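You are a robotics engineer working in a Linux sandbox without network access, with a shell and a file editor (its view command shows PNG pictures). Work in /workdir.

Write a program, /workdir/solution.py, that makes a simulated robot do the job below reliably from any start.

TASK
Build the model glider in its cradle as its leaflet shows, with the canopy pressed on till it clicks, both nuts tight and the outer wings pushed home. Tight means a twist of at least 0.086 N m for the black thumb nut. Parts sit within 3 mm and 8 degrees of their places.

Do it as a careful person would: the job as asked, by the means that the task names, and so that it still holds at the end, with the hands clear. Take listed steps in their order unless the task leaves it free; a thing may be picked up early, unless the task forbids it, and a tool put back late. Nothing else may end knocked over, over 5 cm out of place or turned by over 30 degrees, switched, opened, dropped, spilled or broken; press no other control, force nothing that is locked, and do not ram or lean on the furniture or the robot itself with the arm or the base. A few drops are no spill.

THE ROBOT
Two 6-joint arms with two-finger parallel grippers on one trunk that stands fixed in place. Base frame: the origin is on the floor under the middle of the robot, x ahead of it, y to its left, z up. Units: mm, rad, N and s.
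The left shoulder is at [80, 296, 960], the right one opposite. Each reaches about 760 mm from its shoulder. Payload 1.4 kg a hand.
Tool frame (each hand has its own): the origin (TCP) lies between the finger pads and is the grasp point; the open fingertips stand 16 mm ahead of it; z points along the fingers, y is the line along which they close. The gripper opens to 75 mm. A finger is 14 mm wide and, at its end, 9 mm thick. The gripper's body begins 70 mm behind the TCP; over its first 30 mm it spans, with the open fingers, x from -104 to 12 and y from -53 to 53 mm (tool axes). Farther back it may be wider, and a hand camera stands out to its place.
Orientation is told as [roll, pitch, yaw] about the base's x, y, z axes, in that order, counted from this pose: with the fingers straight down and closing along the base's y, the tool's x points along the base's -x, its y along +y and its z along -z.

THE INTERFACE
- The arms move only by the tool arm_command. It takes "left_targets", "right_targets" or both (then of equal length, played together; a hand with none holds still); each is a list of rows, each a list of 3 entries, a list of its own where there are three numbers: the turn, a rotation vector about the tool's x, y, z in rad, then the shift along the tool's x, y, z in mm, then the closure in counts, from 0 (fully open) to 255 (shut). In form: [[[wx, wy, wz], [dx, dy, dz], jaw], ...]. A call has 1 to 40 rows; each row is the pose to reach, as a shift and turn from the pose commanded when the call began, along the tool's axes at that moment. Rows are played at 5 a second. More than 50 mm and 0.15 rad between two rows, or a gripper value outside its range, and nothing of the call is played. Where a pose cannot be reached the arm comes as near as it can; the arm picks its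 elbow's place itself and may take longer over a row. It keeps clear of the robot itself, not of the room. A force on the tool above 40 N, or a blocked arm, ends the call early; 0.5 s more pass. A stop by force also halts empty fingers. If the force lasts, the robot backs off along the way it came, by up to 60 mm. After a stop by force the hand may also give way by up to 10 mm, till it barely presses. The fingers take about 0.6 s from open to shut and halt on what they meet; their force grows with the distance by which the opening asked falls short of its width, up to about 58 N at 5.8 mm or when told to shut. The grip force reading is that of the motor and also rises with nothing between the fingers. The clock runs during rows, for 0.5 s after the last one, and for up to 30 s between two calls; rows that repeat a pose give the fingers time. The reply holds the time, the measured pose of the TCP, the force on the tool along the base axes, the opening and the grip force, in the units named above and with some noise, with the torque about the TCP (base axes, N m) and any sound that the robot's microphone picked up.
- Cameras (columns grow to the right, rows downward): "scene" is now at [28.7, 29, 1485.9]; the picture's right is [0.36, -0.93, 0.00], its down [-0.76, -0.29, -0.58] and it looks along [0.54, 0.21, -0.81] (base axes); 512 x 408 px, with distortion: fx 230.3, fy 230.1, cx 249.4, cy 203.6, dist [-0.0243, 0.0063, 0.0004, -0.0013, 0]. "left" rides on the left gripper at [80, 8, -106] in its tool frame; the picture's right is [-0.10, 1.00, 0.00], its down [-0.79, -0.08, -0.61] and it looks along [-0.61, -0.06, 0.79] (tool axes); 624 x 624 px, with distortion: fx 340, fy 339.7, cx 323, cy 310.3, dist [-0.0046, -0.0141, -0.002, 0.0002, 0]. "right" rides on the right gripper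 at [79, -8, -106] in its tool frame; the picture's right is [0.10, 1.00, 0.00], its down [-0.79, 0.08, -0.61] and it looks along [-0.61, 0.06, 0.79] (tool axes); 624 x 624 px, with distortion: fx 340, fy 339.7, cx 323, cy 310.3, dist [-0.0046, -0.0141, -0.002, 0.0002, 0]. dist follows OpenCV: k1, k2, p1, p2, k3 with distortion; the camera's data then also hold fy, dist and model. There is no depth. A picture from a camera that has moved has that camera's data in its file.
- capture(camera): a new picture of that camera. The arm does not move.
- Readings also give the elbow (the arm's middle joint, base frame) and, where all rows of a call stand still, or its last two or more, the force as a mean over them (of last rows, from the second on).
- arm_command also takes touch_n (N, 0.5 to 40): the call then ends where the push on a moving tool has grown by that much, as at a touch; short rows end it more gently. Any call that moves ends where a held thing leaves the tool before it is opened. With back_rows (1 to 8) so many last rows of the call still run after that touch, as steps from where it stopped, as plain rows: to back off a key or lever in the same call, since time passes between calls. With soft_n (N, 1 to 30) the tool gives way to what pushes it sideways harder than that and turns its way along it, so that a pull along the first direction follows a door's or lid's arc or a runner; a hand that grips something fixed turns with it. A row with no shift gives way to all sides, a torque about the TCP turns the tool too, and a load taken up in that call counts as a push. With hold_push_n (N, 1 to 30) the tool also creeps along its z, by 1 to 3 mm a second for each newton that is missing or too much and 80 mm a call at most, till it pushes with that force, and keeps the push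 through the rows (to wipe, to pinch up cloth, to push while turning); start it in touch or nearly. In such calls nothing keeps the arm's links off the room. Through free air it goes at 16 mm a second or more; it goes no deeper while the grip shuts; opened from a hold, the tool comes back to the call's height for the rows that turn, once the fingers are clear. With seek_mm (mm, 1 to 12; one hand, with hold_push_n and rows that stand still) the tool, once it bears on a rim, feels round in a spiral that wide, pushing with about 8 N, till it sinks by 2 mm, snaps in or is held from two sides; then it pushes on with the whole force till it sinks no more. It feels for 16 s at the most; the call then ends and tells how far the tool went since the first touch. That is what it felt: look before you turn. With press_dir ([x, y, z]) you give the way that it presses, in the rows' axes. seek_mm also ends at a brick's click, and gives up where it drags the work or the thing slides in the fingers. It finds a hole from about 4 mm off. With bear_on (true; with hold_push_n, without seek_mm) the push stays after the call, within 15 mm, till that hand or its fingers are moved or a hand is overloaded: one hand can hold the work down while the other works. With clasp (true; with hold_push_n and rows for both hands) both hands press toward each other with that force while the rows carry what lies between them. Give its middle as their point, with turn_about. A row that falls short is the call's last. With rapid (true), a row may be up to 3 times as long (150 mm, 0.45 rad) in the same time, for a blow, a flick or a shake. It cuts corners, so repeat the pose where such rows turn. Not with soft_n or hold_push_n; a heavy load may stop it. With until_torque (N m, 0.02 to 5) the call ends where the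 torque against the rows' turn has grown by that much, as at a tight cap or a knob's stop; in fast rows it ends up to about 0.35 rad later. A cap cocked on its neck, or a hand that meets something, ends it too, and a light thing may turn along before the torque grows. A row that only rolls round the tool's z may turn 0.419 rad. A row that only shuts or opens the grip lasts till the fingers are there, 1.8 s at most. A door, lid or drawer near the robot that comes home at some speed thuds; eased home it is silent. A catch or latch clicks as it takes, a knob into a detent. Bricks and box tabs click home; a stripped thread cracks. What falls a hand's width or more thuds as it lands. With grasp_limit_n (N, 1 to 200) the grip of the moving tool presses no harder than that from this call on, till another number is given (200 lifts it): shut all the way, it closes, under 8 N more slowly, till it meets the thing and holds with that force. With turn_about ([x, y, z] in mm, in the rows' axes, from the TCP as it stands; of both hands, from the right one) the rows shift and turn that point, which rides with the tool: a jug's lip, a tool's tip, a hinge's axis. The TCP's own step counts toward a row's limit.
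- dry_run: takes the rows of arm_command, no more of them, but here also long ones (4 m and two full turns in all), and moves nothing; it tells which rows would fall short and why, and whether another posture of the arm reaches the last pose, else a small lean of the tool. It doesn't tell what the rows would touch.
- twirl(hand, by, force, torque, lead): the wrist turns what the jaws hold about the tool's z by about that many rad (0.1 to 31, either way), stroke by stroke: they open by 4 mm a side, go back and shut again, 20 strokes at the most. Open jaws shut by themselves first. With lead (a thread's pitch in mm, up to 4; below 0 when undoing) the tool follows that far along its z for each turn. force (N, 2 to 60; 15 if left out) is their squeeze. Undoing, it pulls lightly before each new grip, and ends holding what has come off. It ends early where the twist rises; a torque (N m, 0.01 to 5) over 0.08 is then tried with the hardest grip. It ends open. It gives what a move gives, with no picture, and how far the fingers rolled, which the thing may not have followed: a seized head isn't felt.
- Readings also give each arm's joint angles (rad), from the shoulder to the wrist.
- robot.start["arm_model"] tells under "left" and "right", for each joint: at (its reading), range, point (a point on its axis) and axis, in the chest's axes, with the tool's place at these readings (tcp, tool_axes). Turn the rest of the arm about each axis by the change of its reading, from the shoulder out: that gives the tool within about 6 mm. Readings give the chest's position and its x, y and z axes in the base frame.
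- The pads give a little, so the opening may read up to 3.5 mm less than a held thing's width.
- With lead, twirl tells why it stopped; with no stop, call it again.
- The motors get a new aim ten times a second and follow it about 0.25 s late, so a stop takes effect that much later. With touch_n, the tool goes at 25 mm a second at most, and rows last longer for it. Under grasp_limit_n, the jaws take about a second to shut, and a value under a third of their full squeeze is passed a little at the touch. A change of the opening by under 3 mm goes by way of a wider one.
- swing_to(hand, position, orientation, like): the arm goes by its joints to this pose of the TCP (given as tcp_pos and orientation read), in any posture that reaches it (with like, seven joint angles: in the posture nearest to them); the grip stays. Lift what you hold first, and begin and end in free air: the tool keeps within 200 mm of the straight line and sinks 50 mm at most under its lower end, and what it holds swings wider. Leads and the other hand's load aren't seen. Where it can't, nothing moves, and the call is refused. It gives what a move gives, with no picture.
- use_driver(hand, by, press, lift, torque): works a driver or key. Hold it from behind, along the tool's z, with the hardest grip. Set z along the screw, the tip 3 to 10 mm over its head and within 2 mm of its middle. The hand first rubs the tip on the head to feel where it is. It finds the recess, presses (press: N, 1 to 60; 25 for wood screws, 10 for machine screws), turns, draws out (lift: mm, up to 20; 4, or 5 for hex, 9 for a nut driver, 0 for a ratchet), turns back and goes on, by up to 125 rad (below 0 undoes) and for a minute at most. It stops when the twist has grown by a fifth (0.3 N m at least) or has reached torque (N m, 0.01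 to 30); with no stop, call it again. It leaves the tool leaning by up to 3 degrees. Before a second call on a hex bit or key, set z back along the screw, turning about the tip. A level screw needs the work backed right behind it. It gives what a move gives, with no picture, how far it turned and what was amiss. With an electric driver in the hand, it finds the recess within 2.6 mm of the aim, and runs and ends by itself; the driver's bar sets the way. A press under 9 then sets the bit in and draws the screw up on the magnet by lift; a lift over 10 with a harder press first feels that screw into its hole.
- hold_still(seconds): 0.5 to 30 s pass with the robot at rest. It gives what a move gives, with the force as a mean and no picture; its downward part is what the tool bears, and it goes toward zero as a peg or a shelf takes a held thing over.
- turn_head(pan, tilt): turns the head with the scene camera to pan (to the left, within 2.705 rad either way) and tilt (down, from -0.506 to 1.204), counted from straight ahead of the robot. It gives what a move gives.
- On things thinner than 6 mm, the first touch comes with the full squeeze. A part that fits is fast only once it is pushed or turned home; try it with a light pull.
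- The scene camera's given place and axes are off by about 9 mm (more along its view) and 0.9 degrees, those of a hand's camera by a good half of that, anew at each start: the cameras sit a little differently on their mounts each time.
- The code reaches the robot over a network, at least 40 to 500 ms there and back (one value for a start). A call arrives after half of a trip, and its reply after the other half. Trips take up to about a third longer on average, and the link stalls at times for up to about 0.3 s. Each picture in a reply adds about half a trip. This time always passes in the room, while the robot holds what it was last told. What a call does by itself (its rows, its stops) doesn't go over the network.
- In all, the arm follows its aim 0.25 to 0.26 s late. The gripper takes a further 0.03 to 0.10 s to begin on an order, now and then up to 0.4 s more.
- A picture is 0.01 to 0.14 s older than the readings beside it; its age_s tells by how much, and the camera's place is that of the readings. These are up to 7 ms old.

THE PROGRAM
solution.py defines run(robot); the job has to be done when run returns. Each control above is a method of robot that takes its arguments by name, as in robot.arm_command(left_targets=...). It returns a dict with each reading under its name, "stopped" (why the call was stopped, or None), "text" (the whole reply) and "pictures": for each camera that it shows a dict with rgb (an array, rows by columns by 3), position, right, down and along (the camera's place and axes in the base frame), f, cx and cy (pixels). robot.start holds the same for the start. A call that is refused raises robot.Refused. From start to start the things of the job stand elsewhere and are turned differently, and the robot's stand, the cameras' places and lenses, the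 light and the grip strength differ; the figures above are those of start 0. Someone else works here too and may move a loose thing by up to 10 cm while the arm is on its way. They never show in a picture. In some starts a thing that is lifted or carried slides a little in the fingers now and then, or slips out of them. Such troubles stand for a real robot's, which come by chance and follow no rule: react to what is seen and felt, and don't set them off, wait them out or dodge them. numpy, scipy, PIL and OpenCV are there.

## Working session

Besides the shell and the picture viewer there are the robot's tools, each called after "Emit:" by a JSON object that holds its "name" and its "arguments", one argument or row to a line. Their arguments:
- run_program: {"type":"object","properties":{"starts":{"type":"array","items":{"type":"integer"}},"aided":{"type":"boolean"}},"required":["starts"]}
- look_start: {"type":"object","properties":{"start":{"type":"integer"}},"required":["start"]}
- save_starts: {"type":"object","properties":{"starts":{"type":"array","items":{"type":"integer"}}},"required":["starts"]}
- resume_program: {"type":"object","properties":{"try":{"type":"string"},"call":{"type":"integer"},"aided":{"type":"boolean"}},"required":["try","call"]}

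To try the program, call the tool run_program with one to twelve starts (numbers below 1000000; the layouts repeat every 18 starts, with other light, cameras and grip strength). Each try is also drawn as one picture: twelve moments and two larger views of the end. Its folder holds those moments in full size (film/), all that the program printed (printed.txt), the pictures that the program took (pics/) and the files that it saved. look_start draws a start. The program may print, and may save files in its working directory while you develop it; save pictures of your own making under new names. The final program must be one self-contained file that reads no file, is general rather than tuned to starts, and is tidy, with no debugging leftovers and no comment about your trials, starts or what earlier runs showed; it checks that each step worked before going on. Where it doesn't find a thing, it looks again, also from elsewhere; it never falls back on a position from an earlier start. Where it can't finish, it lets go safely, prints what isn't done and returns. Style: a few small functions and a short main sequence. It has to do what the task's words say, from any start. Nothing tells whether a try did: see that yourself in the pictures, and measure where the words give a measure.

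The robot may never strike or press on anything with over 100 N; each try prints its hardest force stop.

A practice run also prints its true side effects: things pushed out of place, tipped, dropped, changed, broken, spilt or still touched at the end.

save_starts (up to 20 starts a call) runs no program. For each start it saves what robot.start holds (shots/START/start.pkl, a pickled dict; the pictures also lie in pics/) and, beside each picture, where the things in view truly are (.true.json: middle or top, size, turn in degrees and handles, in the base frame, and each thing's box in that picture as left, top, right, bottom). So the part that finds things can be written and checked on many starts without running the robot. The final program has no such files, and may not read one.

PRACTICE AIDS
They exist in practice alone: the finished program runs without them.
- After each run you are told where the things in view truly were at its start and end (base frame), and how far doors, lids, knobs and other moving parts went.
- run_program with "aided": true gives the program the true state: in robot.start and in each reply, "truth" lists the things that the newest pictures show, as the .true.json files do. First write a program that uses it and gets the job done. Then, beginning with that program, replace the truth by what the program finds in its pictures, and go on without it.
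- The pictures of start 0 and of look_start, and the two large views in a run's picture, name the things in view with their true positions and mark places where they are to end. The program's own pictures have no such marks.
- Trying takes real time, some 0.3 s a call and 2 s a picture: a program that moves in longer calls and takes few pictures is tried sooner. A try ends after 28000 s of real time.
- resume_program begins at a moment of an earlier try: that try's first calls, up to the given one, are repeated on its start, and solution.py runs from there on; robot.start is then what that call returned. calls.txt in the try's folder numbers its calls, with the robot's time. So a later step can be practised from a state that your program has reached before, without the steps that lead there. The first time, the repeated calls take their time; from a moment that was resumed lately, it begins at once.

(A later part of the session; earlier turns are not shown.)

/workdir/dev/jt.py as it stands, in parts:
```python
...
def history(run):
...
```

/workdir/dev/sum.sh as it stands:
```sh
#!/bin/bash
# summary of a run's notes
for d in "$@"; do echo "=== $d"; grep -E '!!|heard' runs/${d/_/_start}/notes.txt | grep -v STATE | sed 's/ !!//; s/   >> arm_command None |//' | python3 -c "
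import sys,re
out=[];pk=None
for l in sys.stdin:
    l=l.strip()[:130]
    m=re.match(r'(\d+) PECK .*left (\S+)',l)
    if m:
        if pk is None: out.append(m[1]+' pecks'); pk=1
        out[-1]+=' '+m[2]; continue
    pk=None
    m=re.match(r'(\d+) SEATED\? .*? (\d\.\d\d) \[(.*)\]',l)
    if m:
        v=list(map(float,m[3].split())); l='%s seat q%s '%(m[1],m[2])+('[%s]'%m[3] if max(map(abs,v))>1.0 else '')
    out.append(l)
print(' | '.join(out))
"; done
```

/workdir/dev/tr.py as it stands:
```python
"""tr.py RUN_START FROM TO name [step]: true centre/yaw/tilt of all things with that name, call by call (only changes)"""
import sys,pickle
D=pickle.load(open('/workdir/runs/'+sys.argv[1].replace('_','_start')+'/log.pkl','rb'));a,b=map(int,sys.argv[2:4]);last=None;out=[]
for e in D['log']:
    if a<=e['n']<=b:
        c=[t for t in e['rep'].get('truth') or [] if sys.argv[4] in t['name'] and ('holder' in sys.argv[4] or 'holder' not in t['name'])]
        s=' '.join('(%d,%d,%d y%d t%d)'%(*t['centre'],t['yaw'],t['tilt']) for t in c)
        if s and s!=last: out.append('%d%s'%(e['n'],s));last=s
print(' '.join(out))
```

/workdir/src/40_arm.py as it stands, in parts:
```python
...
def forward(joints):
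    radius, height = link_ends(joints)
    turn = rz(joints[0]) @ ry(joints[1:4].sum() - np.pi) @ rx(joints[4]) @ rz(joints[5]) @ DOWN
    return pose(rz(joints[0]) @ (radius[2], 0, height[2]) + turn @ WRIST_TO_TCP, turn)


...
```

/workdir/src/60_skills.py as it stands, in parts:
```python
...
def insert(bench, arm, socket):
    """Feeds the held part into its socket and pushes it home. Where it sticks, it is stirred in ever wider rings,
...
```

```bash
cd /workdir; export OMP_NUM_THREADS=1; cat > /tmp/j.py <<'E'
import sys; sys.path.insert(0,'/workdir/dev')
import jt,numpy as np
L=jt.L
for run,a,b in (('027_start98',921,944),('027_start96',625,629)):
    for x in jt.history(run):
        if a<=x['n']<=b: print(x['n'],len(x['path']),'q',x['q1'].round(2),'dj',((x['a1']-x['q1'])*1000).round(),'lag',(L.forward(x['a1'])-L.forward(x['q1']))[:3,3].round(1),'z %.1f'%(L.forward(x['q1'])[2,3]+960),x['F'].round())
E
python3 /tmp/j.py; dev/sum.sh 027_98 | sed 's/PLAN /\n/g' | grep -E '^weight' | cut -c1-1100;  dev/sum.sh 027_106 027_92 027_93 | sed 's/PLAN /\n/g' | grep -E '^(===|fin|pod|green|red)' | cut -c1-800
```

```text
921 1 q [ 0.49  0.95  1.33 -0.25  0.14  0.04] dj [ -3.  18. -32.  14.   4.  -1.] lag [ 4.4  1.2 -0.3] z 855.7 [-0. -1.  0.]
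922 5 q [ 0.48  1.02  1.35 -0.34  0.15  0.05] dj [ -2.  11. -11.   7.   2.  -0.] lag [ 0.9 -0.5 -3.5] z 822.0 [1. 1. 1.]
923 3 q [ 0.48  1.02  1.35 -0.33  0.15  0.05] dj [ -2.  13. -19.  11.   3.   0.] lag [ 1.7  0.3 -2.7] z 821.8 [-2. -2.  0.]
924 9 q [0.33 1.28 0.75 0.25 0.89 0.55] dj [ -2.  14. -25.  14.   6.   4.] lag [ 1.1 -0.2 -0.7] z 822.0 [-1.  0. -0.]
925 1 q [0.32 1.28 0.75 0.25 0.89 0.56] dj [ -2.  18. -39.  27.   7.   0.] lag [1.2 0.1 0.3] z 822.1 [-1.  0.  1.]
926 1 q [0.32 1.29 0.75 0.26 0.89 0.56] dj [ -1.  19. -38.  23.   7.  -5.] lag [1.1 0.4 0.1] z 820.7 [-2. -1.  0.]
927 1 q [0.32 1.29 0.75 0.26 0.89 0.56] dj [ -2.  20. -41.  27.   8.  -3.] lag [1.  0.3 0. ] z 820.8 [-2.  0.  0.]
928 2 q [0.32 1.27 0.76 0.26 0.9  0.56] dj [  0.   2. -45.  21.   3.  -7.] lag [ 4.7  2.2 13.1] z 824.3 [-2. -0.  0.]
929 5 q [0.32 1.24 0.72 0.33 0.9  0.56] dj [  0. -11.  -9.   3.  -3.  -9.] lag [ 2.4  0.7 10. ] z 847.9 [-1.  0. -1.]
930 1 q [0.33 1.24 0.71 0.34 0.89 0.56] dj [ -0. -11.   0.  -4.  -2.  -6.] lag [1.6 0.4 6.9] z 851.0 [-1. -0.  0.]
931 7 q [ 0.47  0.95  1.32 -0.24  0.16  0.06] dj [  5.  -9.   0.  -5. -10. -12.] lag [0.3 2.7 6.3] z 857.1 [ 2.  1. -1.]
933 1 q [ 0.48  0.94  1.34 -0.25  0.15  0.05] dj [  2.  -4. -13.   6.  -2.  -4.] lag [1.8 2.5 6.5] z 856.9 [-0. -0. -0.]
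934 5 q [ 0.48  1.02  1.35 -0.34  0.15  0.05] dj [ 4.  9. -7.  4. -5. -6.] lag [-0.8  1.7 -3.4] z 822.1 [2. 1. 0.]
935 3 q [ 0.48  1.02  1.35 -0.34  0.14  0.05] dj [  3.   8. -12.   6.  -1.  -8.] lag [ 0.2  2.2 -1.6] z 821.0 [-0. -1.  1.]
936 9 q [0.33 1.27 0.77 0.23 0.88 0.55] dj [ -1.  11. -16.   5.   6.  -3.] lag [ 0.3  0.4 -1.6] z 823.0 [-0. -1.  0.]
937 1 q [0.33 1.28 0.76 0.24 0.89 0.54] dj [  0.   6. -16.  10.  -0.  -5.] lag [0.8 0.4 1. ] z 822.5 [-2. -1.  1.]
938 1 q [0.33 1.28 0.75 0.25 0.88 0.54] dj [ -1.  -1. -11.   1.  -5.  -7.] lag [ 2.7 -0.3  4.4] z 824.8 [-5. -1.  1.]
939 1 q [0.33 1.27 0.76 0.23 0.87 0.54] dj [  0.   2. -19.  21.   8.  -1.] lag [-0.7  1.   3.7] z 825.5 [ 1.  1. -0.]
940 8 q [ 0.48  1.02  1.35 -0.36  0.15  0.05] dj [  3.  -0. -13.  21. -13.  -7.] lag [0.6 0.1 0.9] z 820.4 [-3. -2.  2.]
941 1 q [ 0.48  1.02  1.35 -0.36  0.15  0.05] dj [  2.   0. -12.  19.  -6.  -7.] lag [0.4 0.6 1. ] z 820.3 [ 1.  0. -1.]
942 9 q [0.33 1.26 0.79 0.22 0.87 0.55] dj [ -2.  19. -30.  14.   8.  -3.] lag [ 1.1  0.  -1.9] z 823.3 [ 0.  1. -0.]
943 1 q [0.33 1.28 0.77 0.24 0.89 0.54] dj [ -2.  12. -24.  13.   1.  -4.] lag [ 1.5 -0.5 -0.4] z 822.0 [ 4.  0. -0.]
944 1 q [0.33 1.28 0.77 0.23 0.88 0.54] dj [ -0.  10. -31.  20.  -4.  -4.] lag [2.3 0.1 2.1] z 821.5 [ 5.  2. -0.]
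625 23 q [-0.19  1.09  0.82  0.96 -0.61 -1.15] dj [-0.  1. -6.  4. -8.  0.] lag [ 0.  -1.5  1.4] z 827.0 [-7.  0.  0.]
626 1 q [-0.19  1.09  0.83  0.95 -0.61 -1.14] dj [  0.   6. -14.  16. -10.  -7.] lag [-1.1 -1.2  1. ] z 827.4 [ 1.  0. -0.]
627 13 q [-0.46  1.08  0.83  0.98  0.68  1.14] dj [ -4.  19. -18.   9.  -4.   0.] lag [-0.9 -2.8 -5.4] z 832.4 [ 4. -2. -0.]
628 1 q [-0.46  1.08  0.84  0.98  0.68  1.14] dj [ -6.  25. -38.  22.  -5.  -4.] lag [-0.3 -4.1 -3.5] z 830.5 [ 0. -0.  0.]
629 1 q [-0.46  1.1   0.82  1.    0.68  1.15] dj [ -3.  13. -19.   6.  -9.  -9.] lag [ 0.2 -3.  -2.3] z 828.3 [-4.  3. -1.]
weight left 1.9 [6 -0 33 54 -0 171] | 189 pecks 20.5 18.5 14.5 14.5 13.2 10.4 8.1 4.9 3.0 2.8 2.7 3.7 3.9 3.9 3.8 3.9 3.9 19.6 17.3 14.8 12.8 9.4 5.3 3.8 3.7 3.7 3.7 3.8 3.6 3.8 3.8 3.8 20.0 17.8 14.8 11.8 9.1 4.2 3.6 3.7 3.8 3.8 3.8 3.7 3.7 3.8 | 299 TROUBLE weight the weight does not go in | 315 
weight left 1.9 [3 3 34 -29 -12 -132] | 336 pecks 21.3 18.9 15.4 15.3 15.3 15.3 15.1 15.2 15.2 15.0 12.0 8.0 5.3 2.2 3.1 3.1 3.2 3.2 3.2 3.1 3.2 3.3 19.4 17.6 15.5 15.0 14.9 14.2 8.1 4.9 4.1 3.2 3.3 3.4 3.3 3.3 3.3 3.3 3.5 3.3 20.9 19.0 15.6 15.1 15.0 14.8 12.6 7.3 3.7 3.1 3.3 3.2 3.2 3.3 3.2 3.2 3.3 | 468 TROUBLE weight the weight does not go in | 484 
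weight left 1.9 [6 2 33 -50 -7 -157] | 505 pecks 19.6 16.6 15.0 15.2 15.3 15.0 12.4 8.0 3.4 3.3 3.4 3.5 4.2 4.4 5.4 20.7 17.2 13.1 11.0 7.9 7.3 6.5 6.3 6.0 5.0 0.9 0.4 3.9 | 572 seat q0.60  | 572 
=== 027_106
fin right 2.5 [1 0 52 0 -35 0] | 639 TROUBLE fin something is in the way of the right hand | 643 
fin right 3.2 [1 0 52 0 -35 0] | 663 pecks 19.5 15.0 10.0 7.9 3.2 0.1 -1.2 -2.0 -2.0 | 685 seat q0.81  | 685 
pod left 1.1 [-5 0 59 0 -20 0] | 707 pecks 17.1 14.9 13.2 10.9 8.4 6.1 3.2 -1.2 -0.9 -1.1 | 731 seat q0.91 [-0.6 0.0 -1.1 -0.1 1.1 -1.0] | 731 
green wing right 1.8 [0 34 14 16 -16 89] | 753 pecks 33.4 28.9 25.2 20.2 16.7 14.4 13.2 12.5 33.9 30.2 25.1 20.8 15.3 11.7 8.7 33.9 30.2 26.1 22.1 17.6 14.0 10.9 9.6 | 814 TROUBLE green wing the green wing does not go in | 819 TROUBLE green wing something is in the way of the right hand | 835 
green wing right 2.0 [0 7 14 12 -12 89] | 855 pecks 32.9 29.7 26.9 22.3 17.1 12.5 7.4 2.8 -0.0 -1.2 -2.6 -2.4 -2.6 | 885 seat q0.89 [0.7 -0.6 1.7 -1.8 0.6 0.9] | 885 
red wing left 1.8 [0 -34 14 -16 -16 -89] | 907 pecks 31.6 33.7 29.8 25.8 21.8 17.2 12.6 32.4 30.9 28.3 27.2 25.6 27.1 27.1 26.3 25.6 26.2 23.2 19.1 15.2 | 962 TROUBLE red wing the red wing does not go in | 976 
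red wing left 1.9 [0 -7 14 -12 -12 -89] | 997 pecks 32.3 30.6 27.7 24.7 22.3 19.1 15.1 11.7 7.6 2.7 0.4 -0.7 -2.2 -1.8 -2.0 | 1031 seat q0.90 [0.2 0.6 1.6 1.7 0.3 -0.8] | 1033 END t=2001 cpu=176
=== 027_92
fin right 2.2 [4 -0 49 0 -55 0] | 734 pecks 19.5 13.3 8.3 2.3 -1.2 -1.2 -1.3 | 752 seat q0.78  | 752 
pod left 1.7 [-9 0 58 0 -45 0] | 774 pecks 16.8 12.8 12.9 13.2 13.2 13.0 7.0 13.6 12.2 13.2 12.8 13.1 12.6 12.3 8.3 0.5 -1.0 -1.4 -0.7 | 823 seat q0.88 [0.0 -0.3 -1.7 -0.4 0.1 1.0] | 823 
green wing right 2.0 [0 34 14 16 -16 89] | 844 pecks 29.2 27.2 24.4 20.8 15.6 12.2 7.8 2.9 -0.9 -1.7 -2.2 | 870 seat q0.90 [0.3 -0.6 1.3 -1.1 0.3 0.2] | 870 
red wing right 1.8 [0 -13 14 12 -12 89] | 885 TROUBLE red wing the right arm was stopped: stopped in row 8 (right hand): the held thing left the tool; the commanded pose is | 891 SURVEY | 891 
red wing right 2.5 [0 -39 13 4 4 -89] | 911 pecks 31.2 28.2 24.9 22.8 19.1 15.2 11.8 7.1 3.2 0.2 -0.1 -0.3 | 939 seat q0.97 [0.2 0.5 1.5 0.5 0.2 -0.2] | 941 END t=1814 cpu=154
=== 027_93
fin left 3.7 [1 0 55 0 -60 0] | 881 pecks 19.5 15.3 11.3 8.5 5.2 1.5 1.5 1.5 | 901 seat q0.86  | 901 
pod left 1.3 [-6 0 59 0 -30 0] | 922 pecks 18.9 14.7 13.8 13.6 13.8 13.6 13.7 13.8 13.8 13.6 18.3 15.8 13.9 14.2 13.3 14.2 9.2 3.8 1.6 17.7 14.9 13.5 14.1 15.1 14.5 15.1 14.8 14.3 14.9 14.8 | 999 TROUBLE pod the pod does not go in | 1015 
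pod left 1.4 [-8 0 58 0 -40 0] | 1036 pecks 19.3 15.0 13.6 13.6 13.6 13.6 13.5 12.3 6.6 1.0 -0.4 -0.4 -0.4 | 1066 seat q0.71 [-0.6 -0.9 -1.7 -1.5 0.9 -1.3] | 1066 
green wing left 2.0 [0 14 14 -16 -16 -89] | 1086 pecks 33.1 29.9 26.6 23.1 20.1 16.5 12.0 9.7 6.8 4.1 5.3 3.8 1.6 -0.5 -1.1 -1.2 | 1122 seat q0.96 [0.4 -0.9 -0.0 -1.3 0.2 0.8] | 1122 
red wing right 2.1 [0 -16 14 27 -27 86] | 1143 pecks 32.7 29.5 26.5 23.3 20.0 16.6 12.7 8.4 4.8 0.4 -1.1 -2.0 -1.6 | 1173 seat q0.87 [0.1 0.6 0.7 1.3 0.3 -0.3] | 1175 END t=2078 cpu=175
```

```bash
cd /workdir; export OMP_NUM_THREADS=1; cat dev/pk.py; python3 dev/tr.py 027_98 186 240 weight | cut -c1-700; awk '$1>=199 && $1<=217' runs/027_start98/notes.txt | grep -v "FIT cradle" | cut -c1-150; python3 dev/tr.py 027_93 915 1064 "motor pod" | cut -c1-1500
```

```text
"""pk.py RUN_START FROM TO name [full]: true offsets (from where the part is at call TO) at the ends of pecks"""
import sys,pickle,re,numpy as np
run='/workdir/runs/'+sys.argv[1].replace('_','_start');a,b=map(int,sys.argv[2:4]);name=sys.argv[4];full=len(sys.argv)>5
NUT=name;name='nut' if 'nut' in name else name
D=pickle.load(open(run+'/log.pkl','rb'));T={e['n']:e['rep'].get('truth') for e in D['log']}
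def find(n,name,near=None):
    c=[t for t in T.get(n) or [] if name in t['name'] and ('holder' in name or 'holder' not in t['name'])]
    if not c: return None
    if len(c)>1: c.sort(key=lambda t:-t['centre'][0]*(1 if NUT=='tail nut' else -1)+1000*(t['centre'][2]<790) if near is None else np.linalg.norm(np.array(t['centre'])-near))
    return c[0]
ref=next(find(n,name) for n in range(b,0,-1) if find(n,name));print('ref',ref['centre'],ref['yaw'],ref['tilt'])
def tr(n):
    t=find(n,name,ref['centre'])
    return '' if not t else 'T(%+d %+d %+d y%+d t%d)'%(*(np.array(t['centre'])-ref['centre']),(t['yaw']-ref['yaw']+180)%360-180,t['tilt'])
lines=[l.rstrip() for l in open(run+'/notes.txt') if l.split()[0].isdigit() and a<=int(l.split()[0])<=b]
last=None;poise=None
for l in lines:
    n=int(l.split()[0])
    if full:
        l=re.sub(r' (T|dj) \[[^]]*\]','',l)
        if sys.argv[5]=='1' or re.search(sys.argv[5],l): print(l[:150],tr(n))
        continue
    if ' poise' in l: poise=n
    if ' adv' in l: last=l
    if 'PECK' in l: print(n,'poise',tr(poise),'end',tr(n),re.search(r'adv \S+ \S+',last)[0],re.search(r'err \[[^]]*\]',last)[0],l[l.index('['):-3])
186(393,31,845 y-47 t1) 187(394,32,823 y-47 t1) 188(395,31,818 y-47 t1) 190(395,30,816 y-47 t0) 192(395,30,812 y-47 t0) 194(396,30,812 y-47 t1) 196(393,30,809 y-47 t1) 198(393,30,806 y-47 t1) 200(393,30,804 y-47 t1) 202(393,31,800 y-47 t0) 204(393,30,798 y-47 t0) 206(393,30,798 y-47 t1) 212(393,30,799 y-47 t8) 214(393,30,799 y-47 t7) 216(393,31,798 y-47 t7) 220(393,30,799 y-47 t7) 223(393,32,814 y-47 t7) 224(393,33,821 y-47 t7) 225(392,34,842 y-47 t7) 226(392,32,842 y-47 t7) 228(390,31,843 y-47 t7) 229(389,31,819 y-47 t7) 230(390,30,814 y-47 t6) 232(392,30,812 y-47 t6) 234(393,30,810 y-47 t6) 236(392,31,808 y-47 t7) 238(392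,30,804 y-47 t7) 240(392,31,800 y-47 t7)
199 FIT weight q0.65 at [433.0 27.2 796.7] [1.0 0.3 179.5] moved [0.4 0.1 0.5] [0.0 -0.1 0.0]
199 FIT weight q0.67 at [432.8 27.4 796.0] [5.4 -0.4 179.5] moved [0.8 0.2 -0.2] [0.5 2.7 0.1]
199 PECK weight [0.4 0.6 -0.0] st 0 left 10.4 !!
200 stir l z823.8 err [0.3 0.6 0.4] rot [0.2 0.3 -0.0] lag [1.4 -0.3 0.9] F [-1 1 -0] T [-0.04 0.00 0.03] dj [1 -2 1 -7 0 -2] w12.5
201 FIT weight q0.61 at [432.7 26.9 794.4] [1.7 0.1 179.5] moved [0.3 -0.0 0.5] [-0.1 0.3 0.0]
201 FIT weight q0.57 at [429.1 27.0 793.1] [16.6 -0.5 178.8] moved [-1.3 0.0 -1.0] [0.3 9.8 0.0]
201 PECK weight [-0.4 0.1 0.0] st 0 left 8.1 !!
202 stir l z820.7 err [-0.5 0.9 0.5] rot [0.2 0.3 -0.3] lag [2.2 -0.7 0.8] F [-1 -0 -0] T [-0.04 -0.03 0.01] dj [2 2 -4 -3 2 2] w12.5
203 FIT weight q0.72 at [432.2 27.6 791.0] [1.3 -0.1 179.4] moved [0.2 -0.0 0.5] [-0.1 0.4 -0.0]
203 PECK weight [-0.1 0.7 -0.0] st 0 left 4.9 !!
204 stir l z818.5 err [0.0 -0.3 1.8] rot [-0.2 0.1 0.1] lag [1.7 0.5 -0.4] F [-1 1 -0] T [-0.05 -0.02 0.02] dj [3 3 -2 -4 -0 -7] w12.5
205 FIT weight q0.70 at [432.9 27.1 789.3] [-0.9 0.3 179.8] moved [0.3 0.1 0.7] [-0.1 -0.6 0.0]
205 PECK weight [0.3 0.5 -0.0] st 0 left 3.0 !!
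206 stir l z818.3 err [-0.4 0.3 3.5] rot [0.1 0.1 -0.1] lag [2.1 -0.1 -2.1] F [-1 -0 -0] T [0.03 0.00 -0.02] dj [4 7 -1 -10 -2 -2] w12.5
207 FIT weight q0.61 at [433.1 27.3 788.7] [0.9 -0.2 179.5] moved [0.3 0.0 0.7] [-0.0 -0.5 -0.0]
207 FIT weight q0.77 at [435.7 27.2 789.6] [-10.2 0.3 179.2] moved [1.4 0.0 1.5] [-0.4 -7.6 -0.0]
207 PECK weight [0.2 0.5 -0.0] st 1 left 2.8 !!
208 stir l z818.3 err [-0.2 0.0 3.9] rot [0.1 0.1 -0.2] lag [2.0 0.2 -2.6] F [-1 1 1] T [0.05 0.00 0.02] dj [4 7 2 -13 -2 -1] w12.5
209 FIT weight q0.60 at [433.4 27.5 788.8] [0.8 -0.1 179.5] moved [0.3 0.0 0.7] [-0.0 -0.4 -0.0]
209 FIT weight q0.77 at [436.0 27.4 789.8] [-10.6 0.3 179.2] moved [1.4 0.0 1.6] [-0.3 -7.7 -0.0]
209 PECK weight [0.2 0.2 -0.0] st 2 left 2.7 !!
210 stir l z818.6 err [-0.3 -0.4 4.2] rot [0.0 0.2 -0.1] lag [2.3 0.5 -2.9] F [0 -1 2] T [0.02 0.02 0.01] dj [5 7 4 -17 -1 -3] w12.5
211 FIT weight q0.60 at [433.2 27.2 789.0] [1.2 -0.0 179.5] moved [0.3 0.0 0.6] [-0.0 -0.3 -0.0]
211 FIT weight q0.79 at [435.9 27.2 790.0] [-10.6 0.4 179.2] moved [1.5 0.0 1.6] [-0.3 -7.8 -0.0]
211 PECK weight [2.9 0.3 -0.0] st 3 left 3.7 !!
212 stir l z819.7 err [-1.3 0.2 4.2] rot [0.0 0.4 -0.1] lag [3.5 -0.2 -3.0] F [-0 0 1] T [0.04 -0.05 0.04] dj [4 9 -0 -18 1 -5] w12.5
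213 FIT weight q0.64 at [434.5 27.1 789.9] [1.4 0.1 179.6] moved [-0.0 0.0 -0.1] [-0.0 0.1 -0.0]
213 FIT weight q0.73 at [436.6 27.0 790.9] [-8.8 0.4 179.4] moved [0.8 -0.0 0.9] [-0.3 -6.4 0.0]
213 PECK weight [1.6 0.2 -0.0] st 4 left 3.9 !!
214 stir l z819.7 err [-0.1 0.7 4.2] rot [0.1 0.1 -0.0] lag [2.4 -0.8 -3.0] F [-2 1 0] T [0.04 -0.04 0.05] dj [4 10 -2 -13 -4 -3] w12.5
215 FIT weight q0.65 at [434.7 27.7 789.9] [0.8 -0.1 179.5] moved [-0.1 0.0 -0.1] [0.0 0.1 -0.0]
215 FIT weight q0.74 at [437.9 27.7 790.6] [-12.2 0.6 179.1] moved [1.4 0.1 0.5] [-0.5 -8.2 0.0]
215 PECK weight [2.0 0.5 -0.0] st 5 left 3.9 !!
216 stir l z819.5 err [-0.2 0.5 3.9] rot [-0.2 0.2 0.0] lag [2.6 -0.7 -2.7] F [-1 -1 3] T [-0.03 -0.06 0.04] dj [2 10 -3 -12 1 -4] w12.5
217 FIT weight q0.65 at [434.8 28.1 789.8] [0.7 0.3 179.6] moved [-0.0 0.0 -0.0] [-0.0 -0.1 -0.0]
217 FIT weight q0.73 at [438.4 28.2 790.5] [-13.5 1.0 179.2] moved [1.6 0.2 0.6] [-0.5 -9.1 0.0]
217 PECK weight [2.4 0.7 -0.0] st 6 left 3.8 !!
915(462,328,799 y-109 t3) 917(507,62,880 y-91 t0) 919(543,30,880 y-88 t1) 920(541,32,850 y-88 t1) 921(545,29,850 y-88 t1) 923(541,30,846 y-88 t1) 925(543,29,845 y-88 t1) 927(543,29,845 y-90 t2) 929(544,30,845 y-89 t2) 931(544,30,845 y-90 t2) 933(544,29,845 y-89 t3) 935(543,30,845 y-90 t2) 937(542,29,845 y-90 t1) 939(543,31,845 y-90 t2) 941(542,31,845 y-88 t2) 942(541,29,849 y-88 t1) 943(538,31,851 y-88 t1) 944(541,31,879 y-88 t1) 945(508,63,881 y-88 t1) 947(544,29,881 y-88 t1) 948(543,29,853 y-89 t1) 949(543,29,850 y-88 t1) 950(544,29,850 y-88 t1) 951(541,30,846 y-89 t1) 953(545,29,845 y-90 t0) 955(544,29,845 y-90 t1) 957(546,29,845 y-90 t2) 959(543,29,845 y-90 t2) 961(539,30,841 y-90 t1) 963(540,29,835 y-90 t2) 965(540,30,832 y-90 t1) 967(540,30,850 y-88 t4) 968(540,29,860 y-88 t4) 969(539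,30,881 y-88 t4) 970(509,63,875 y-88 t4) 972(546,31,876 y-87 t3) 973(548,30,855 y-87 t4) 974(546,30,849 y-87 t4) 976(545,30,845 y-87 t4) 978(545,29,845 y-87 t4) 980(547,29,845 y-87 t4) 982(546,30,845 y-86 t3) 984(548,29,845 y-87 t5) 986(546,30,845 y-87 t2) 988(546,30,845 y-87 t4) 992(546,30,845 y-87 t2) 994(545,31,845 y-87 t4) 996(546,31,845 y-87 t4) 997(545,30,847 y-88 t3) 998(546,30,858 y-88 t3) 999(545,29,876 y-88 t3) 1000(546,29,891 y-88 t3) 1001(545,29,906 y-87 t3) 1002(464,328,803 y-107 t3) 1004(463,327,771 y-107 t4) 1005(464,326,771 y-107 t4) 1006(464,327,770 y-107 t4) 1007(467,327,772 y-107 t4) 1008(467,328,772 y-107 t4) 1009(467,329,770 y-107 t4) 1010(466,329,770 y-107 t4) 1011(467
```

```bash
cd /workdir; export OMP_NUM_THREADS=1; awk '$1>=745 && $1<=770' runs/027_start106/notes.txt  | cut -c1-150; python3 dev/tr.py 027_106 735 790 "green outer" | cut -c1-700; python3 dev/tr.py 027_92 872 892 "red outer" | cut -c1-700; awk '$1>=872 && $1<=886' runs/027_start92/notes.txt  | cut -c1-150
```

```text
745 lift r z777.4 err [-1.1 -1.8 -3.0] rot [-0.7 0.4 -0.1] lag [3.2 2.8 6.6] F [0 -0 -1] T [-0.02 -0.04 -0.01] dj [-2 -12 -1 -6 -4 -6] w55.1
746 lift r z801.4 err [-0.4 -2.8 -1.0] rot [-0.6 0.1 -0.1] lag [2.5 3.3 6.1] F [0 0 -1] T [0.02 0.02 0.00] dj [-2 -8 -8 -2 -1 -5] w55.1
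747 FIT green wing q0.82 at [284.3 110.5 790.9] [-0.1 0.3 -1.3] moved [0.8 0.5 -0.1] [0.0 0.0 -0.6]
747 outlook (-70, -70, 25) -0.53
749 FIT green wing q0.14 at [331.4 -11.0 846.7] [6.1 -0.2 -1.1] moved [-0.5 0.7 0.4] [-0.7 0.2 0.6]
749 FIT green wing q0.17 at [331.7 -13.2 852.6] [0.5 -0.7 -1.0] moved [-0.4 -0.5 -1.8] [-6.3 -0.3 0.7]
749 FIT cradle q0.58 at [361.4 -20.6 742.2] [0.0 0.0 -0.0] moved [0.3 0.5 2.2] [0.0 0.0 -0.3]
749 FIT fuselage q0.59 at [366.0 -20.6 772.0] [0.0 -0.0 -0.0] moved [-0.0 -0.0 0.0] [0.0 -0.0 -0.0]
749 FIT wing centre q0.84 at [395.9 -20.3 817.4] [0.5 0.1 -2.3] moved [0.4 0.3 -0.3] [0.5 0.1 0.3]
752 trim r z838.1 err [-1.0 0.7 1.6] rot [-0.1 -0.2 0.3] lag [0.4 -0.8 -3.2] F [-0 -0 1] T [-0.04 0.01 0.00] dj [-2 3 7 -10 1 -4] w54.4
753 FIT green wing q0.04 at [396.9 58.1 823.5] [7.2 -0.3 -2.1] moved [0.3 0.1 -0.0] [-0.1 -0.1 -0.3]
753 FIT green wing q0.24 at [397.2 51.2 816.7] [8.4 -0.4 -1.4] moved [-0.6 -7.0 -5.1] [1.1 -0.3 0.5]
753 FIT cradle q0.83 at [361.3 -20.8 741.8] [0.0 0.0 -0.0] moved [-0.1 -0.2 -0.4] [-0.0 0.0 -0.0]
753 PECK green wing [-2.0 -0.2 2.1] st 0 left 33.4 !!
754 stir r z834.4 err [0.1 -0.8 -1.5] rot [-0.1 -0.2 0.3] lag [0.2 -0.0 -1.9] F [1 1 -0] T [-0.03 0.01 0.01] dj [-1 3 2 -5 1 -6] w54.4
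755 FIT green wing q0.04 at [397.7 53.9 819.4] [7.5 -0.2 -2.0] moved [0.1 -0.1 0.1] [0.3 -0.1 -0.2]
755 FIT green wing q0.24 at [398.3 47.8 812.0] [9.4 0.2 -0.8] moved [-1.0 -6.7 -4.5] [2.2 0.2 1.1]
755 FIT cradle q0.85 at [361.0 -20.8 741.9] [0.0 0.0 -0.0] moved [-0.4 -0.2 -0.3] [-0.0 0.0 -0.0]
755 PECK green wing [-0.8 0.2 -1.2] st 0 left 28.9 !!
756 stir r z834.6 err [-0.1 -0.6 -0.7] rot [-0.1 -0.1 0.4] lag [0.4 -0.2 -2.6] F [1 0 -0] T [0.00 -0.01 0.01] dj [-1 4 5 -9 -1 -6] w54.4
757 FIT green wing q0.04 at [397.5 50.3 819.3] [8.1 -0.2 -1.9] moved [-0.0 -0.2 0.6] [0.8 -0.1 0.0]
757 FIT green wing q0.23 at [397.7 43.6 815.0] [4.8 -0.5 -1.1] moved [-1.1 -6.0 -8.6] [-2.5 -0.4 0.8]
757 FIT cradle q0.76 at [361.5 -20.7 742.0] [0.1 0.0 -0.1] moved [0.0 -0.2 -0.3] [0.0 0.0 -0.0]
757 PECK green wing [-1.4 0.1 -0.6] st 0 left 25.2 !!
758 stir r z831.5 err [-0.7 -1.4 -3.9] rot [-0.3 0.2 0.4] lag [1.0 0.6 0.6] F [0 1 1] T [-0.02 0.01 -0.01] dj [-1 -1 1 -6 -1 -6] w54.4
759 FIT green wing q0.05 at [397.1 46.2 816.7] [6.8 0.2 -1.9] moved [0.1 -0.0 -0.5] [-0.2 -0.0 -0.1]
759 FIT green wing q0.25 at [397.2 42.1 807.3] [10.4 0.2 -1.5] moved [-0.4 -5.2 -4.7] [3.4 -0.1 0.4]
759 FIT cradle q0.62 at [360.5 -20.0 742.2] [0.0 0.0 -0.0] moved [-0.9 0.5 -0.0] [0.0 0.0 -0.0]
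759 PECK green wing [-0.7 0.4 -3.1] st 0 left 20.2 !!
760 stir r z830.1 err [0.8 -0.3 -1.3] rot [0.1 -0.0 0.5] lag [-0.5 -0.5 -2.2] F [-1 0 1] T [-0.01 0.04 0.00] dj [1 1 8 -9 -4 -9] w54.4
761 FIT green wing q0.05 at [397.1 41.6 815.3] [7.0 -0.0 -1.5] moved [-0.3 0.1 -0.6] [-0.4 -0.0 0.3]
761 FIT green wing q0.32 at [396.6 35.9 805.9] [12.4 -0.4 -2.3] moved [0.4 -7.5 -2.2] [5.0 -0.5 -0.6]
761 FIT cradle q0.61 at [361.3 -21.3 741.7] [0.0 0.0 -0.0] moved [-0.1 -0.8 -0.5] [-0.0 0.0 0.0]
761 PECK green wing [-1.5 0.5 -3.8] st 0 left 16.7 !!
762 stir r z830.3 err [0.2 1.9 0.6] rot [0.5 -0.1 0.7] lag [0.0 -2.8 -4.2] F [-0 -1 1] T [-0.01 0.02 -0.01] dj [-2 4 9 -6 -8 -8] w54.4
763 FIT green wing q0.05 at [396.6 39.1 815.4] [7.0 -0.1 -1.2] moved [-0.4 0.1 -1.1] [-0.9 -0.1 0.4]
763 FIT green wing q0.32 at [396.2 33.5 808.3] [8.0 -0.7 -1.7] moved [-0.2 -5.8 -6.7] [0.2 -0.7 -0.1]
763 FIT cradle q0.55 at [361.9 -21.4 741.5] [0.0 0.0 -0.0] moved [0.5 -0.9 -0.7] [-0.0 0.0 -0.0]
763 PECK green wing [-2.5 0.5 -3.3] st 0 left 14.4 !!
764 stir r z829.9 err [1.0 3.3 0.3] rot [0.9 -0.5 0.5] lag [-0.7 -4.2 -3.9] F [1 2 1] T [-0.05 0.00 -0.01] dj [-3 6 2 10 -7 -4] w54.4
765 FIT green wing q0.05 at [396.9 39.1 814.4] [9.1 -0.4 -1.7] moved [0.0 -0.1 0.9] [0.6 0.1 -0.0]
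765 FIT green wing q0.34 at [397.5 32.9 808.4] [7.3 -0.4 -0.3] moved [-1.5 -5.7 -7.8] [-1.2 -0.0 1.4]
765 FIT cradle q0.43 at [362.1 -19.0 741.7] [0.0 0.0 -0.0] moved [0.7 1.6 -0.5] [-0.0 0.0 0.0]
765 PECK green wing [-1.4 0.7 -4.7] st 1 left 13.2 !!
766 stir r z829.7 err [0.1 3.4 0.8] rot [0.7 -0.3 0.8] lag [-0.1 -4.4 -4.9] F [1 3 2] T [-0.07 -0.02 -0.02] dj [-4 4 9 -2 -8 -8] w54.4
767 FIT green wing q0.05 at [396.5 38.6 813.9] [8.8 -0.5 -1.2] moved [-0.1 0.0 0.6] [0.7 -0.3 0.2]
767 FIT green wing q0.33 at [396.6 32.0 808.1] [7.5 -0.3 -0.4] moved [-1.2 -6.2 -7.0] [-0.5 -0.2 1.1]
767 FIT cradle q0.40 at [361.8 -18.5 742.1] [0.0 0.0 -0.1] moved [0.4 2.0 -0.1] [0.0 0.0 -0.0]
767 PECK green wing [-2.1 0.7 -4.7] st 0 left 12.5 !!
769 lift r z836.1 err [-2.0 -1.8 -4.0] rot [-0.6 0.6 -0.0] lag [2.3 2.0 4.8] F [1 0 -1] T [0.02 -0.04 0.04] dj [-2 -4 -9 -1 1 -8] w54.4
770 lift r z862.5 err [0.9 -1.8 0.4] rot [-0.1 0.2 -0.1] lag [-0.1 2.1 4.8] F [-2 -2 -0] T [-0.03 -0.01 0.02] dj [3 -7 -5 1 -2 -10] w54.4
770 outlook (-70, -70, 25) -0.52
735(283,198,763 y-91 t0) 745(281,196,767 y-91 t1) 746(282,196,792 y-91 t1) 748(329,71,821 y-91 t29) 749(328,71,821 y-91 t29) 750(394,143,821 y-91 t28) 751(395,144,796 y-91 t28) 752(395,140,800 y-91 t28) 754(396,136,796 y-91 t28) 756(395,132,797 y-91 t28) 758(396,127,793 y-91 t28) 760(394,124,792 y-91 t28) 762(393,122,793 y-91 t27) 766(393,121,792 y-91 t27) 768(394,139,794 y-91 t28) 769(391,136,797 y-91 t29) 770(392,138,824 y-91 t28) 771(328,73,823 y-91 t28) 773(392,142,823 y-91 t28) 774(393,143,796 y-91 t28) 775(394,140,799 y-91 t28) 777(394,137,799 y-91 t28) 778(394,137,798 y-91 t28) 779(394,132,797 y-91 t28) 780(394,131,797 y-91 t28) 781(395,127,796 y-91 t28) 783(393,122,794 y-91 t28) 785(
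872(366,-213,763 y-92 t0) 882(363,-215,769 y-92 t1) 883(367,-213,795 y-92 t0) 885(502,-219,763 y-48 t0)
872 FIT red wing q0.98 at [362.1 -119.9 757.1] [-0.0 0.1 -1.2] moved [2.5 -1.1 -0.8] [-0.0 0.1 0.3]
874 poise r z788.1 err [-0.0 1.5 -1.0] rot [0.1 0.1 0.3] lag [-2.0 -2.7 -2.7] F [-0 0 1] T [0.02 -0.01 0.02] dj [-3 3 9 -5 -2 -2] w68.0
875 poise r z788.0 err [-1.1 0.3 -1.1] rot [-0.1 0.1 0.0] lag [-0.9 -2.6 -1.9] F [-1 1 -0] T [0.00 0.06 0.01] dj [-5 2 5 -2 -0 1] w68.0
876 FIT red wing q0.97 at [362.1 -119.4 757.6] [0.0 0.1 -1.2] moved [0.0 0.5 -0.5] [0.0 0.1 0.0]
878 poise r z770.0 err [-1.7 -0.6 -1.5] rot [-0.1 -0.0 0.1] lag [-0.3 -0.5 -2.1] F [-2 -1 0] T [0.02 0.00 -0.03] dj [-2 9 -4 3 1 -0] w63.8
879 poise r z769.4 err [-1.2 -0.7 -2.1] rot [-0.4 0.4 0.1] lag [0.4 -0.0 -0.3] F [-2 -2 2] T [0.09 -0.11 -0.02] dj [-2 1 0 -3 3 -1] w63.8
880 poise r z771.8 err [-0.1 -0.3 0.2] rot [-0.1 0.3 0.2] lag [0.1 0.0 -1.2] F [-0 0 -1] T [0.00 0.00 0.01] dj [-1 1 6 -12 0 -6] w63.8
881 shut 56.0 r z771.8 err [0.8 1.0 0.3] rot [0.2 0.1 0.2] lag [-0.9 -1.3 -1.3] F [1 -1 1] T [-0.04 0.06 0.01] dj [-2 0 7 -6 -1 -5] w54.6
882 lift r z777.6 err [-2.6 -2.5 -2.2] rot [-0.2 0.4 -0.2] lag [2.3 1.5 3.9] F [-0 -0 -2] T [0.01 -0.01 -0.05] dj [1 -8 -7 6 -1 -5] w54.6
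883 lift r z803.8 err [0.7 0.7 2.0] rot [-0.1 -0.1 -0.0] lag [0.8 0.6 1.8] F [1 0 -1] T [0.03 -0.02 0.02] dj [-0 -6 0 -1 1 -3] w54.6
884 FIT red wing q0.95 at [363.4 -118.5 790.0] [0.1 0.3 -1.5] moved [-0.1 1.4 0.3] [0.1 0.1 -0.3]
884 outlook (0, -35, 25) -0.72
885   >> arm_command stopped in row 8 (right hand): the held thing left the tool; the commanded pose is now the measured one | stopped in row 8 (right
885 TROUBLE red wing the right arm was stopped: stopped in row 8 (right hand): the held thing left the tool; the commanded pose is now the measured on
886 open r z874.4  lag [0.1 -1.0 0.3] F [0 0 -1] T [0.02 0.03 0.05] dj [-3 -1 1 -0 2 -1] w11.0
```

```bash
cd /workdir; export OMP_NUM_THREADS=1; awk '$1>=901 && $1<=930' runs/027_start93/notes.txt | grep -v -E "poise|lift" | cut -c1-130; awk '$1>=1060 && $1<=1066' runs/027_start93/notes.txt | grep -v -E "poise|lift" | cut -c1-130; python3 dev/fits.py -260 027_98:207:weight 027_98:187:weight 027_93:924:pod 027_93:916:pod
```

```text
901 FIT cradle q0.67 at [467.2 20.3 740.6] [0.1 0.2 0.6] moved [2.3 1.0 0.4] [0.1 0.2 0.4]
901 FIT fuselage q0.68 at [471.9 20.1 770.4] [0.2 0.2 0.6] moved [0.0 -0.1 0.0] [0.0 0.0 0.0]
901 FIT fin q0.86 at [689.0 22.5 801.2] [0.3 0.1 0.8] moved [0.1 0.0 -0.1] [0.1 -0.0 0.1]
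901 SEATED? fin 0.86 [0.1 0.0 -0.1 0.1 -0.0 0.1] !!
901 STATE fin t=1495 cpu=125
901 PLAN pod left 1.3 [-6 0 59 0 -30 0]  !!
903 FIT pod q0.73 at [463.7 321.7 739.2] [0.1 -0.1 -18.8] moved [-0.4 -0.2 -0.8] [0.0 -0.1 -0.1]
907 FIT pod q0.56 at [463.2 321.7 738.7] [-0.1 0.0 -19.2] moved [-0.4 0.0 -1.3] [-0.1 0.0 -0.4]
913 shut 18.3 l z798.7 err [1.6 -0.6 1.1] rot [0.0 -0.3 -0.1] lag [-0.6 1.5 -3.7] F [-1 0 1] T [0.02 0.04 0.00] dj [5 13 -5 2 -5 -
916 FIT pod q0.68 at [462.1 320.7 770.4] [-2.1 0.6 -18.2] moved [0.4 -0.5 0.7] [-1.9 1.3 0.8]
916 FIT pod q0.68 at [456.3 322.6 772.5] [-1.9 4.2 -22.1] moved [-3.7 0.7 2.5] [-1.1 4.8 -3.1]
916 outlook (-35, 35, 25) -0.79
918 FIT pod q0.66 at [509.0 52.9 852.6] [0.1 1.2 -2.1] moved [-0.4 -0.9 0.6] [-2.5 1.4 -2.0]
918 FIT pod q0.66 at [505.3 53.2 854.2] [-0.1 2.3 -3.2] moved [-3.6 -0.7 2.1] [-2.6 2.5 -3.0]
918 FIT cradle q0.72 at [466.2 21.8 740.0] [0.5 0.2 0.0] moved [1.3 1.6 -0.2] [0.5 0.2 -0.2]
918 FIT fuselage q0.72 at [470.8 21.7 769.8] [0.6 0.2 -0.1] moved [-0.1 0.1 0.1] [0.1 0.0 -0.0]
921 trim l z882.0 err [2.4 -0.8 0.6] rot [0.1 0.1 0.6] lag [-1.8 1.3 -1.8] F [4 -3 0] T [0.00 0.02 -0.03] dj [1 -15 34 -22 -5 -10]
922 FIT pod q0.65 at [548.2 20.3 822.5] [0.7 -0.0 0.5] moved [-0.2 -1.0 0.4] [-2.5 1.2 -2.1]
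922 FIT pod q0.68 at [547.1 20.1 823.2] [0.0 0.1 -0.3] moved [-1.3 -0.9 1.1] [-3.1 1.3 -2.8]
922 FIT cradle q0.80 at [466.6 22.0 740.2] [0.5 0.1 0.0] moved [0.4 0.2 0.3] [0.0 -0.0 0.0]
922 PECK pod [2.8 -1.1 -0.0] st 0 left 18.9 !!
923 stir l z877.5 err [-1.5 -0.0 -0.9] rot [0.3 0.2 0.4] lag [-0.3 1.4 -1.1] F [-1 1 0] T [0.04 -0.02 0.00] dj [3 -11 25 -20 -7 -9
924 FIT pod q0.71 at [544.4 21.5 818.0] [0.9 0.3 0.0] moved [-0.2 -0.9 0.3] [-2.5 1.3 -2.3]
924 FIT cradle q0.79 at [466.6 21.7 739.9] [0.5 0.1 0.0] moved [0.4 -0.1 -0.0] [0.0 -0.0 0.0]
924 PECK pod [-1.0 0.5 0.0] st 0 left 14.7 !!
925 stir l z876.2 err [0.4 -0.0 2.3] rot [-0.1 -0.3 0.6] lag [-2.1 1.5 -4.2] F [-3 4 -1] T [-0.04 -0.01 0.02] dj [1 -6 25 -15 -6 -
926 FIT pod q0.58 at [546.6 21.9 816.8] [2.1 -0.2 2.6] moved [-0.1 -0.4 0.2] [-1.0 1.2 -0.3]
926 FIT pod q0.66 at [545.1 20.6 817.5] [0.3 0.1 0.0] moved [-1.4 -0.9 0.9] [-2.8 1.6 -2.9]
926 FIT cradle q0.79 at [466.7 22.3 739.6] [0.5 0.1 0.1] moved [0.5 0.5 -0.3] [0.0 -0.0 0.1]
926 PECK pod [1.0 0.2 -0.0] st 1 left 13.8 !!
927 stir l z876.0 err [0.3 0.9 3.4] rot [-0.2 -0.8 0.5] lag [-2.1 0.8 -5.8] F [-6 3 -0] T [0.00 -0.04 0.01] dj [1 10 -1 6 -9 -8] w
928 FIT pod q0.62 at [547.9 22.1 816.3] [-0.2 -0.8 -0.1] moved [0.2 -0.6 0.1] [-1.7 1.1 -1.1]
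928 FIT pod q0.67 at [547.3 21.4 816.4] [-1.1 -0.5 -1.9] moved [-0.1 -1.0 0.2] [-2.5 1.5 -2.9]
928 FIT cradle q0.76 at [467.0 23.1 739.4] [0.5 0.2 0.1] moved [0.8 1.4 -0.6] [0.0 0.0 0.1]
928 PECK pod [2.0 -0.5 -0.0] st 2 left 13.6 !!
929 stir l z876.0 err [0.1 -1.0 3.9] rot [-0.2 -0.8 0.6] lag [-2.0 3.0 -6.8] F [-1 1 2] T [0.02 -0.01 0.00] dj [5 5 12 -3 -12 -13]
930 FIT pod q0.62 at [547.8 22.0 816.5] [0.6 -0.6 1.4] moved [0.0 -0.4 0.3] [-1.5 1.0 -0.4]
930 FIT pod q0.66 at [546.3 21.1 816.9] [-0.4 0.0 -1.2] moved [-1.1 -0.9 0.7] [-2.6 1.7 -3.0]
930 FIT cradle q0.77 at [466.5 21.9 739.3] [0.5 0.2 0.1] moved [0.3 0.1 -0.6] [0.0 0.0 0.1]
930 PECK pod [2.4 0.8 0.0] st 3 left 13.8 !!
1060 FIT pod q0.79 at [544.3 21.7 802.7] [0.9 0.2 0.8] moved [-0.6 0.5 0.2] [-0.6 0.6 0.3]
1060 FIT cradle q0.71 at [466.9 21.5 739.8] [0.5 0.2 0.3] moved [0.8 -0.5 -0.0] [-0.0 0.0 0.0]
1060 PECK pod [-1.5 0.2 0.0] st 2 left -0.4 !!
1062 open l z861.6  lag [0.4 1.5 -1.3] F [-1 1 0] T [-0.01 0.00 -0.02] dj [4 1 4 -4 -7 -10] w26.4
1066 FIT cradle q0.67 at [466.8 20.9 740.4] [0.6 0.0 0.2] moved [1.9 0.9 0.3] [0.6 0.0 0.0]
1066 FIT fuselage q0.66 at [471.4 20.6 770.2] [0.6 0.1 0.2] moved [-0.0 0.0 0.0] [0.0 0.0 0.0]
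1066 FIT pod q0.71 at [544.9 19.7 802.2] [-0.9 1.0 -1.1] moved [-0.2 -0.2 -1.8] [-1.5 0.9 -1.3]
1066 SEATED? pod 0.71 [-0.6 -0.9 -1.7 -1.5 0.9 -1.3] !!
1066 STATE pod t=1829 cpu=153
1066 PLAN green wing left 2.0 [0 14 14 -16 -16 -89]  !!
```

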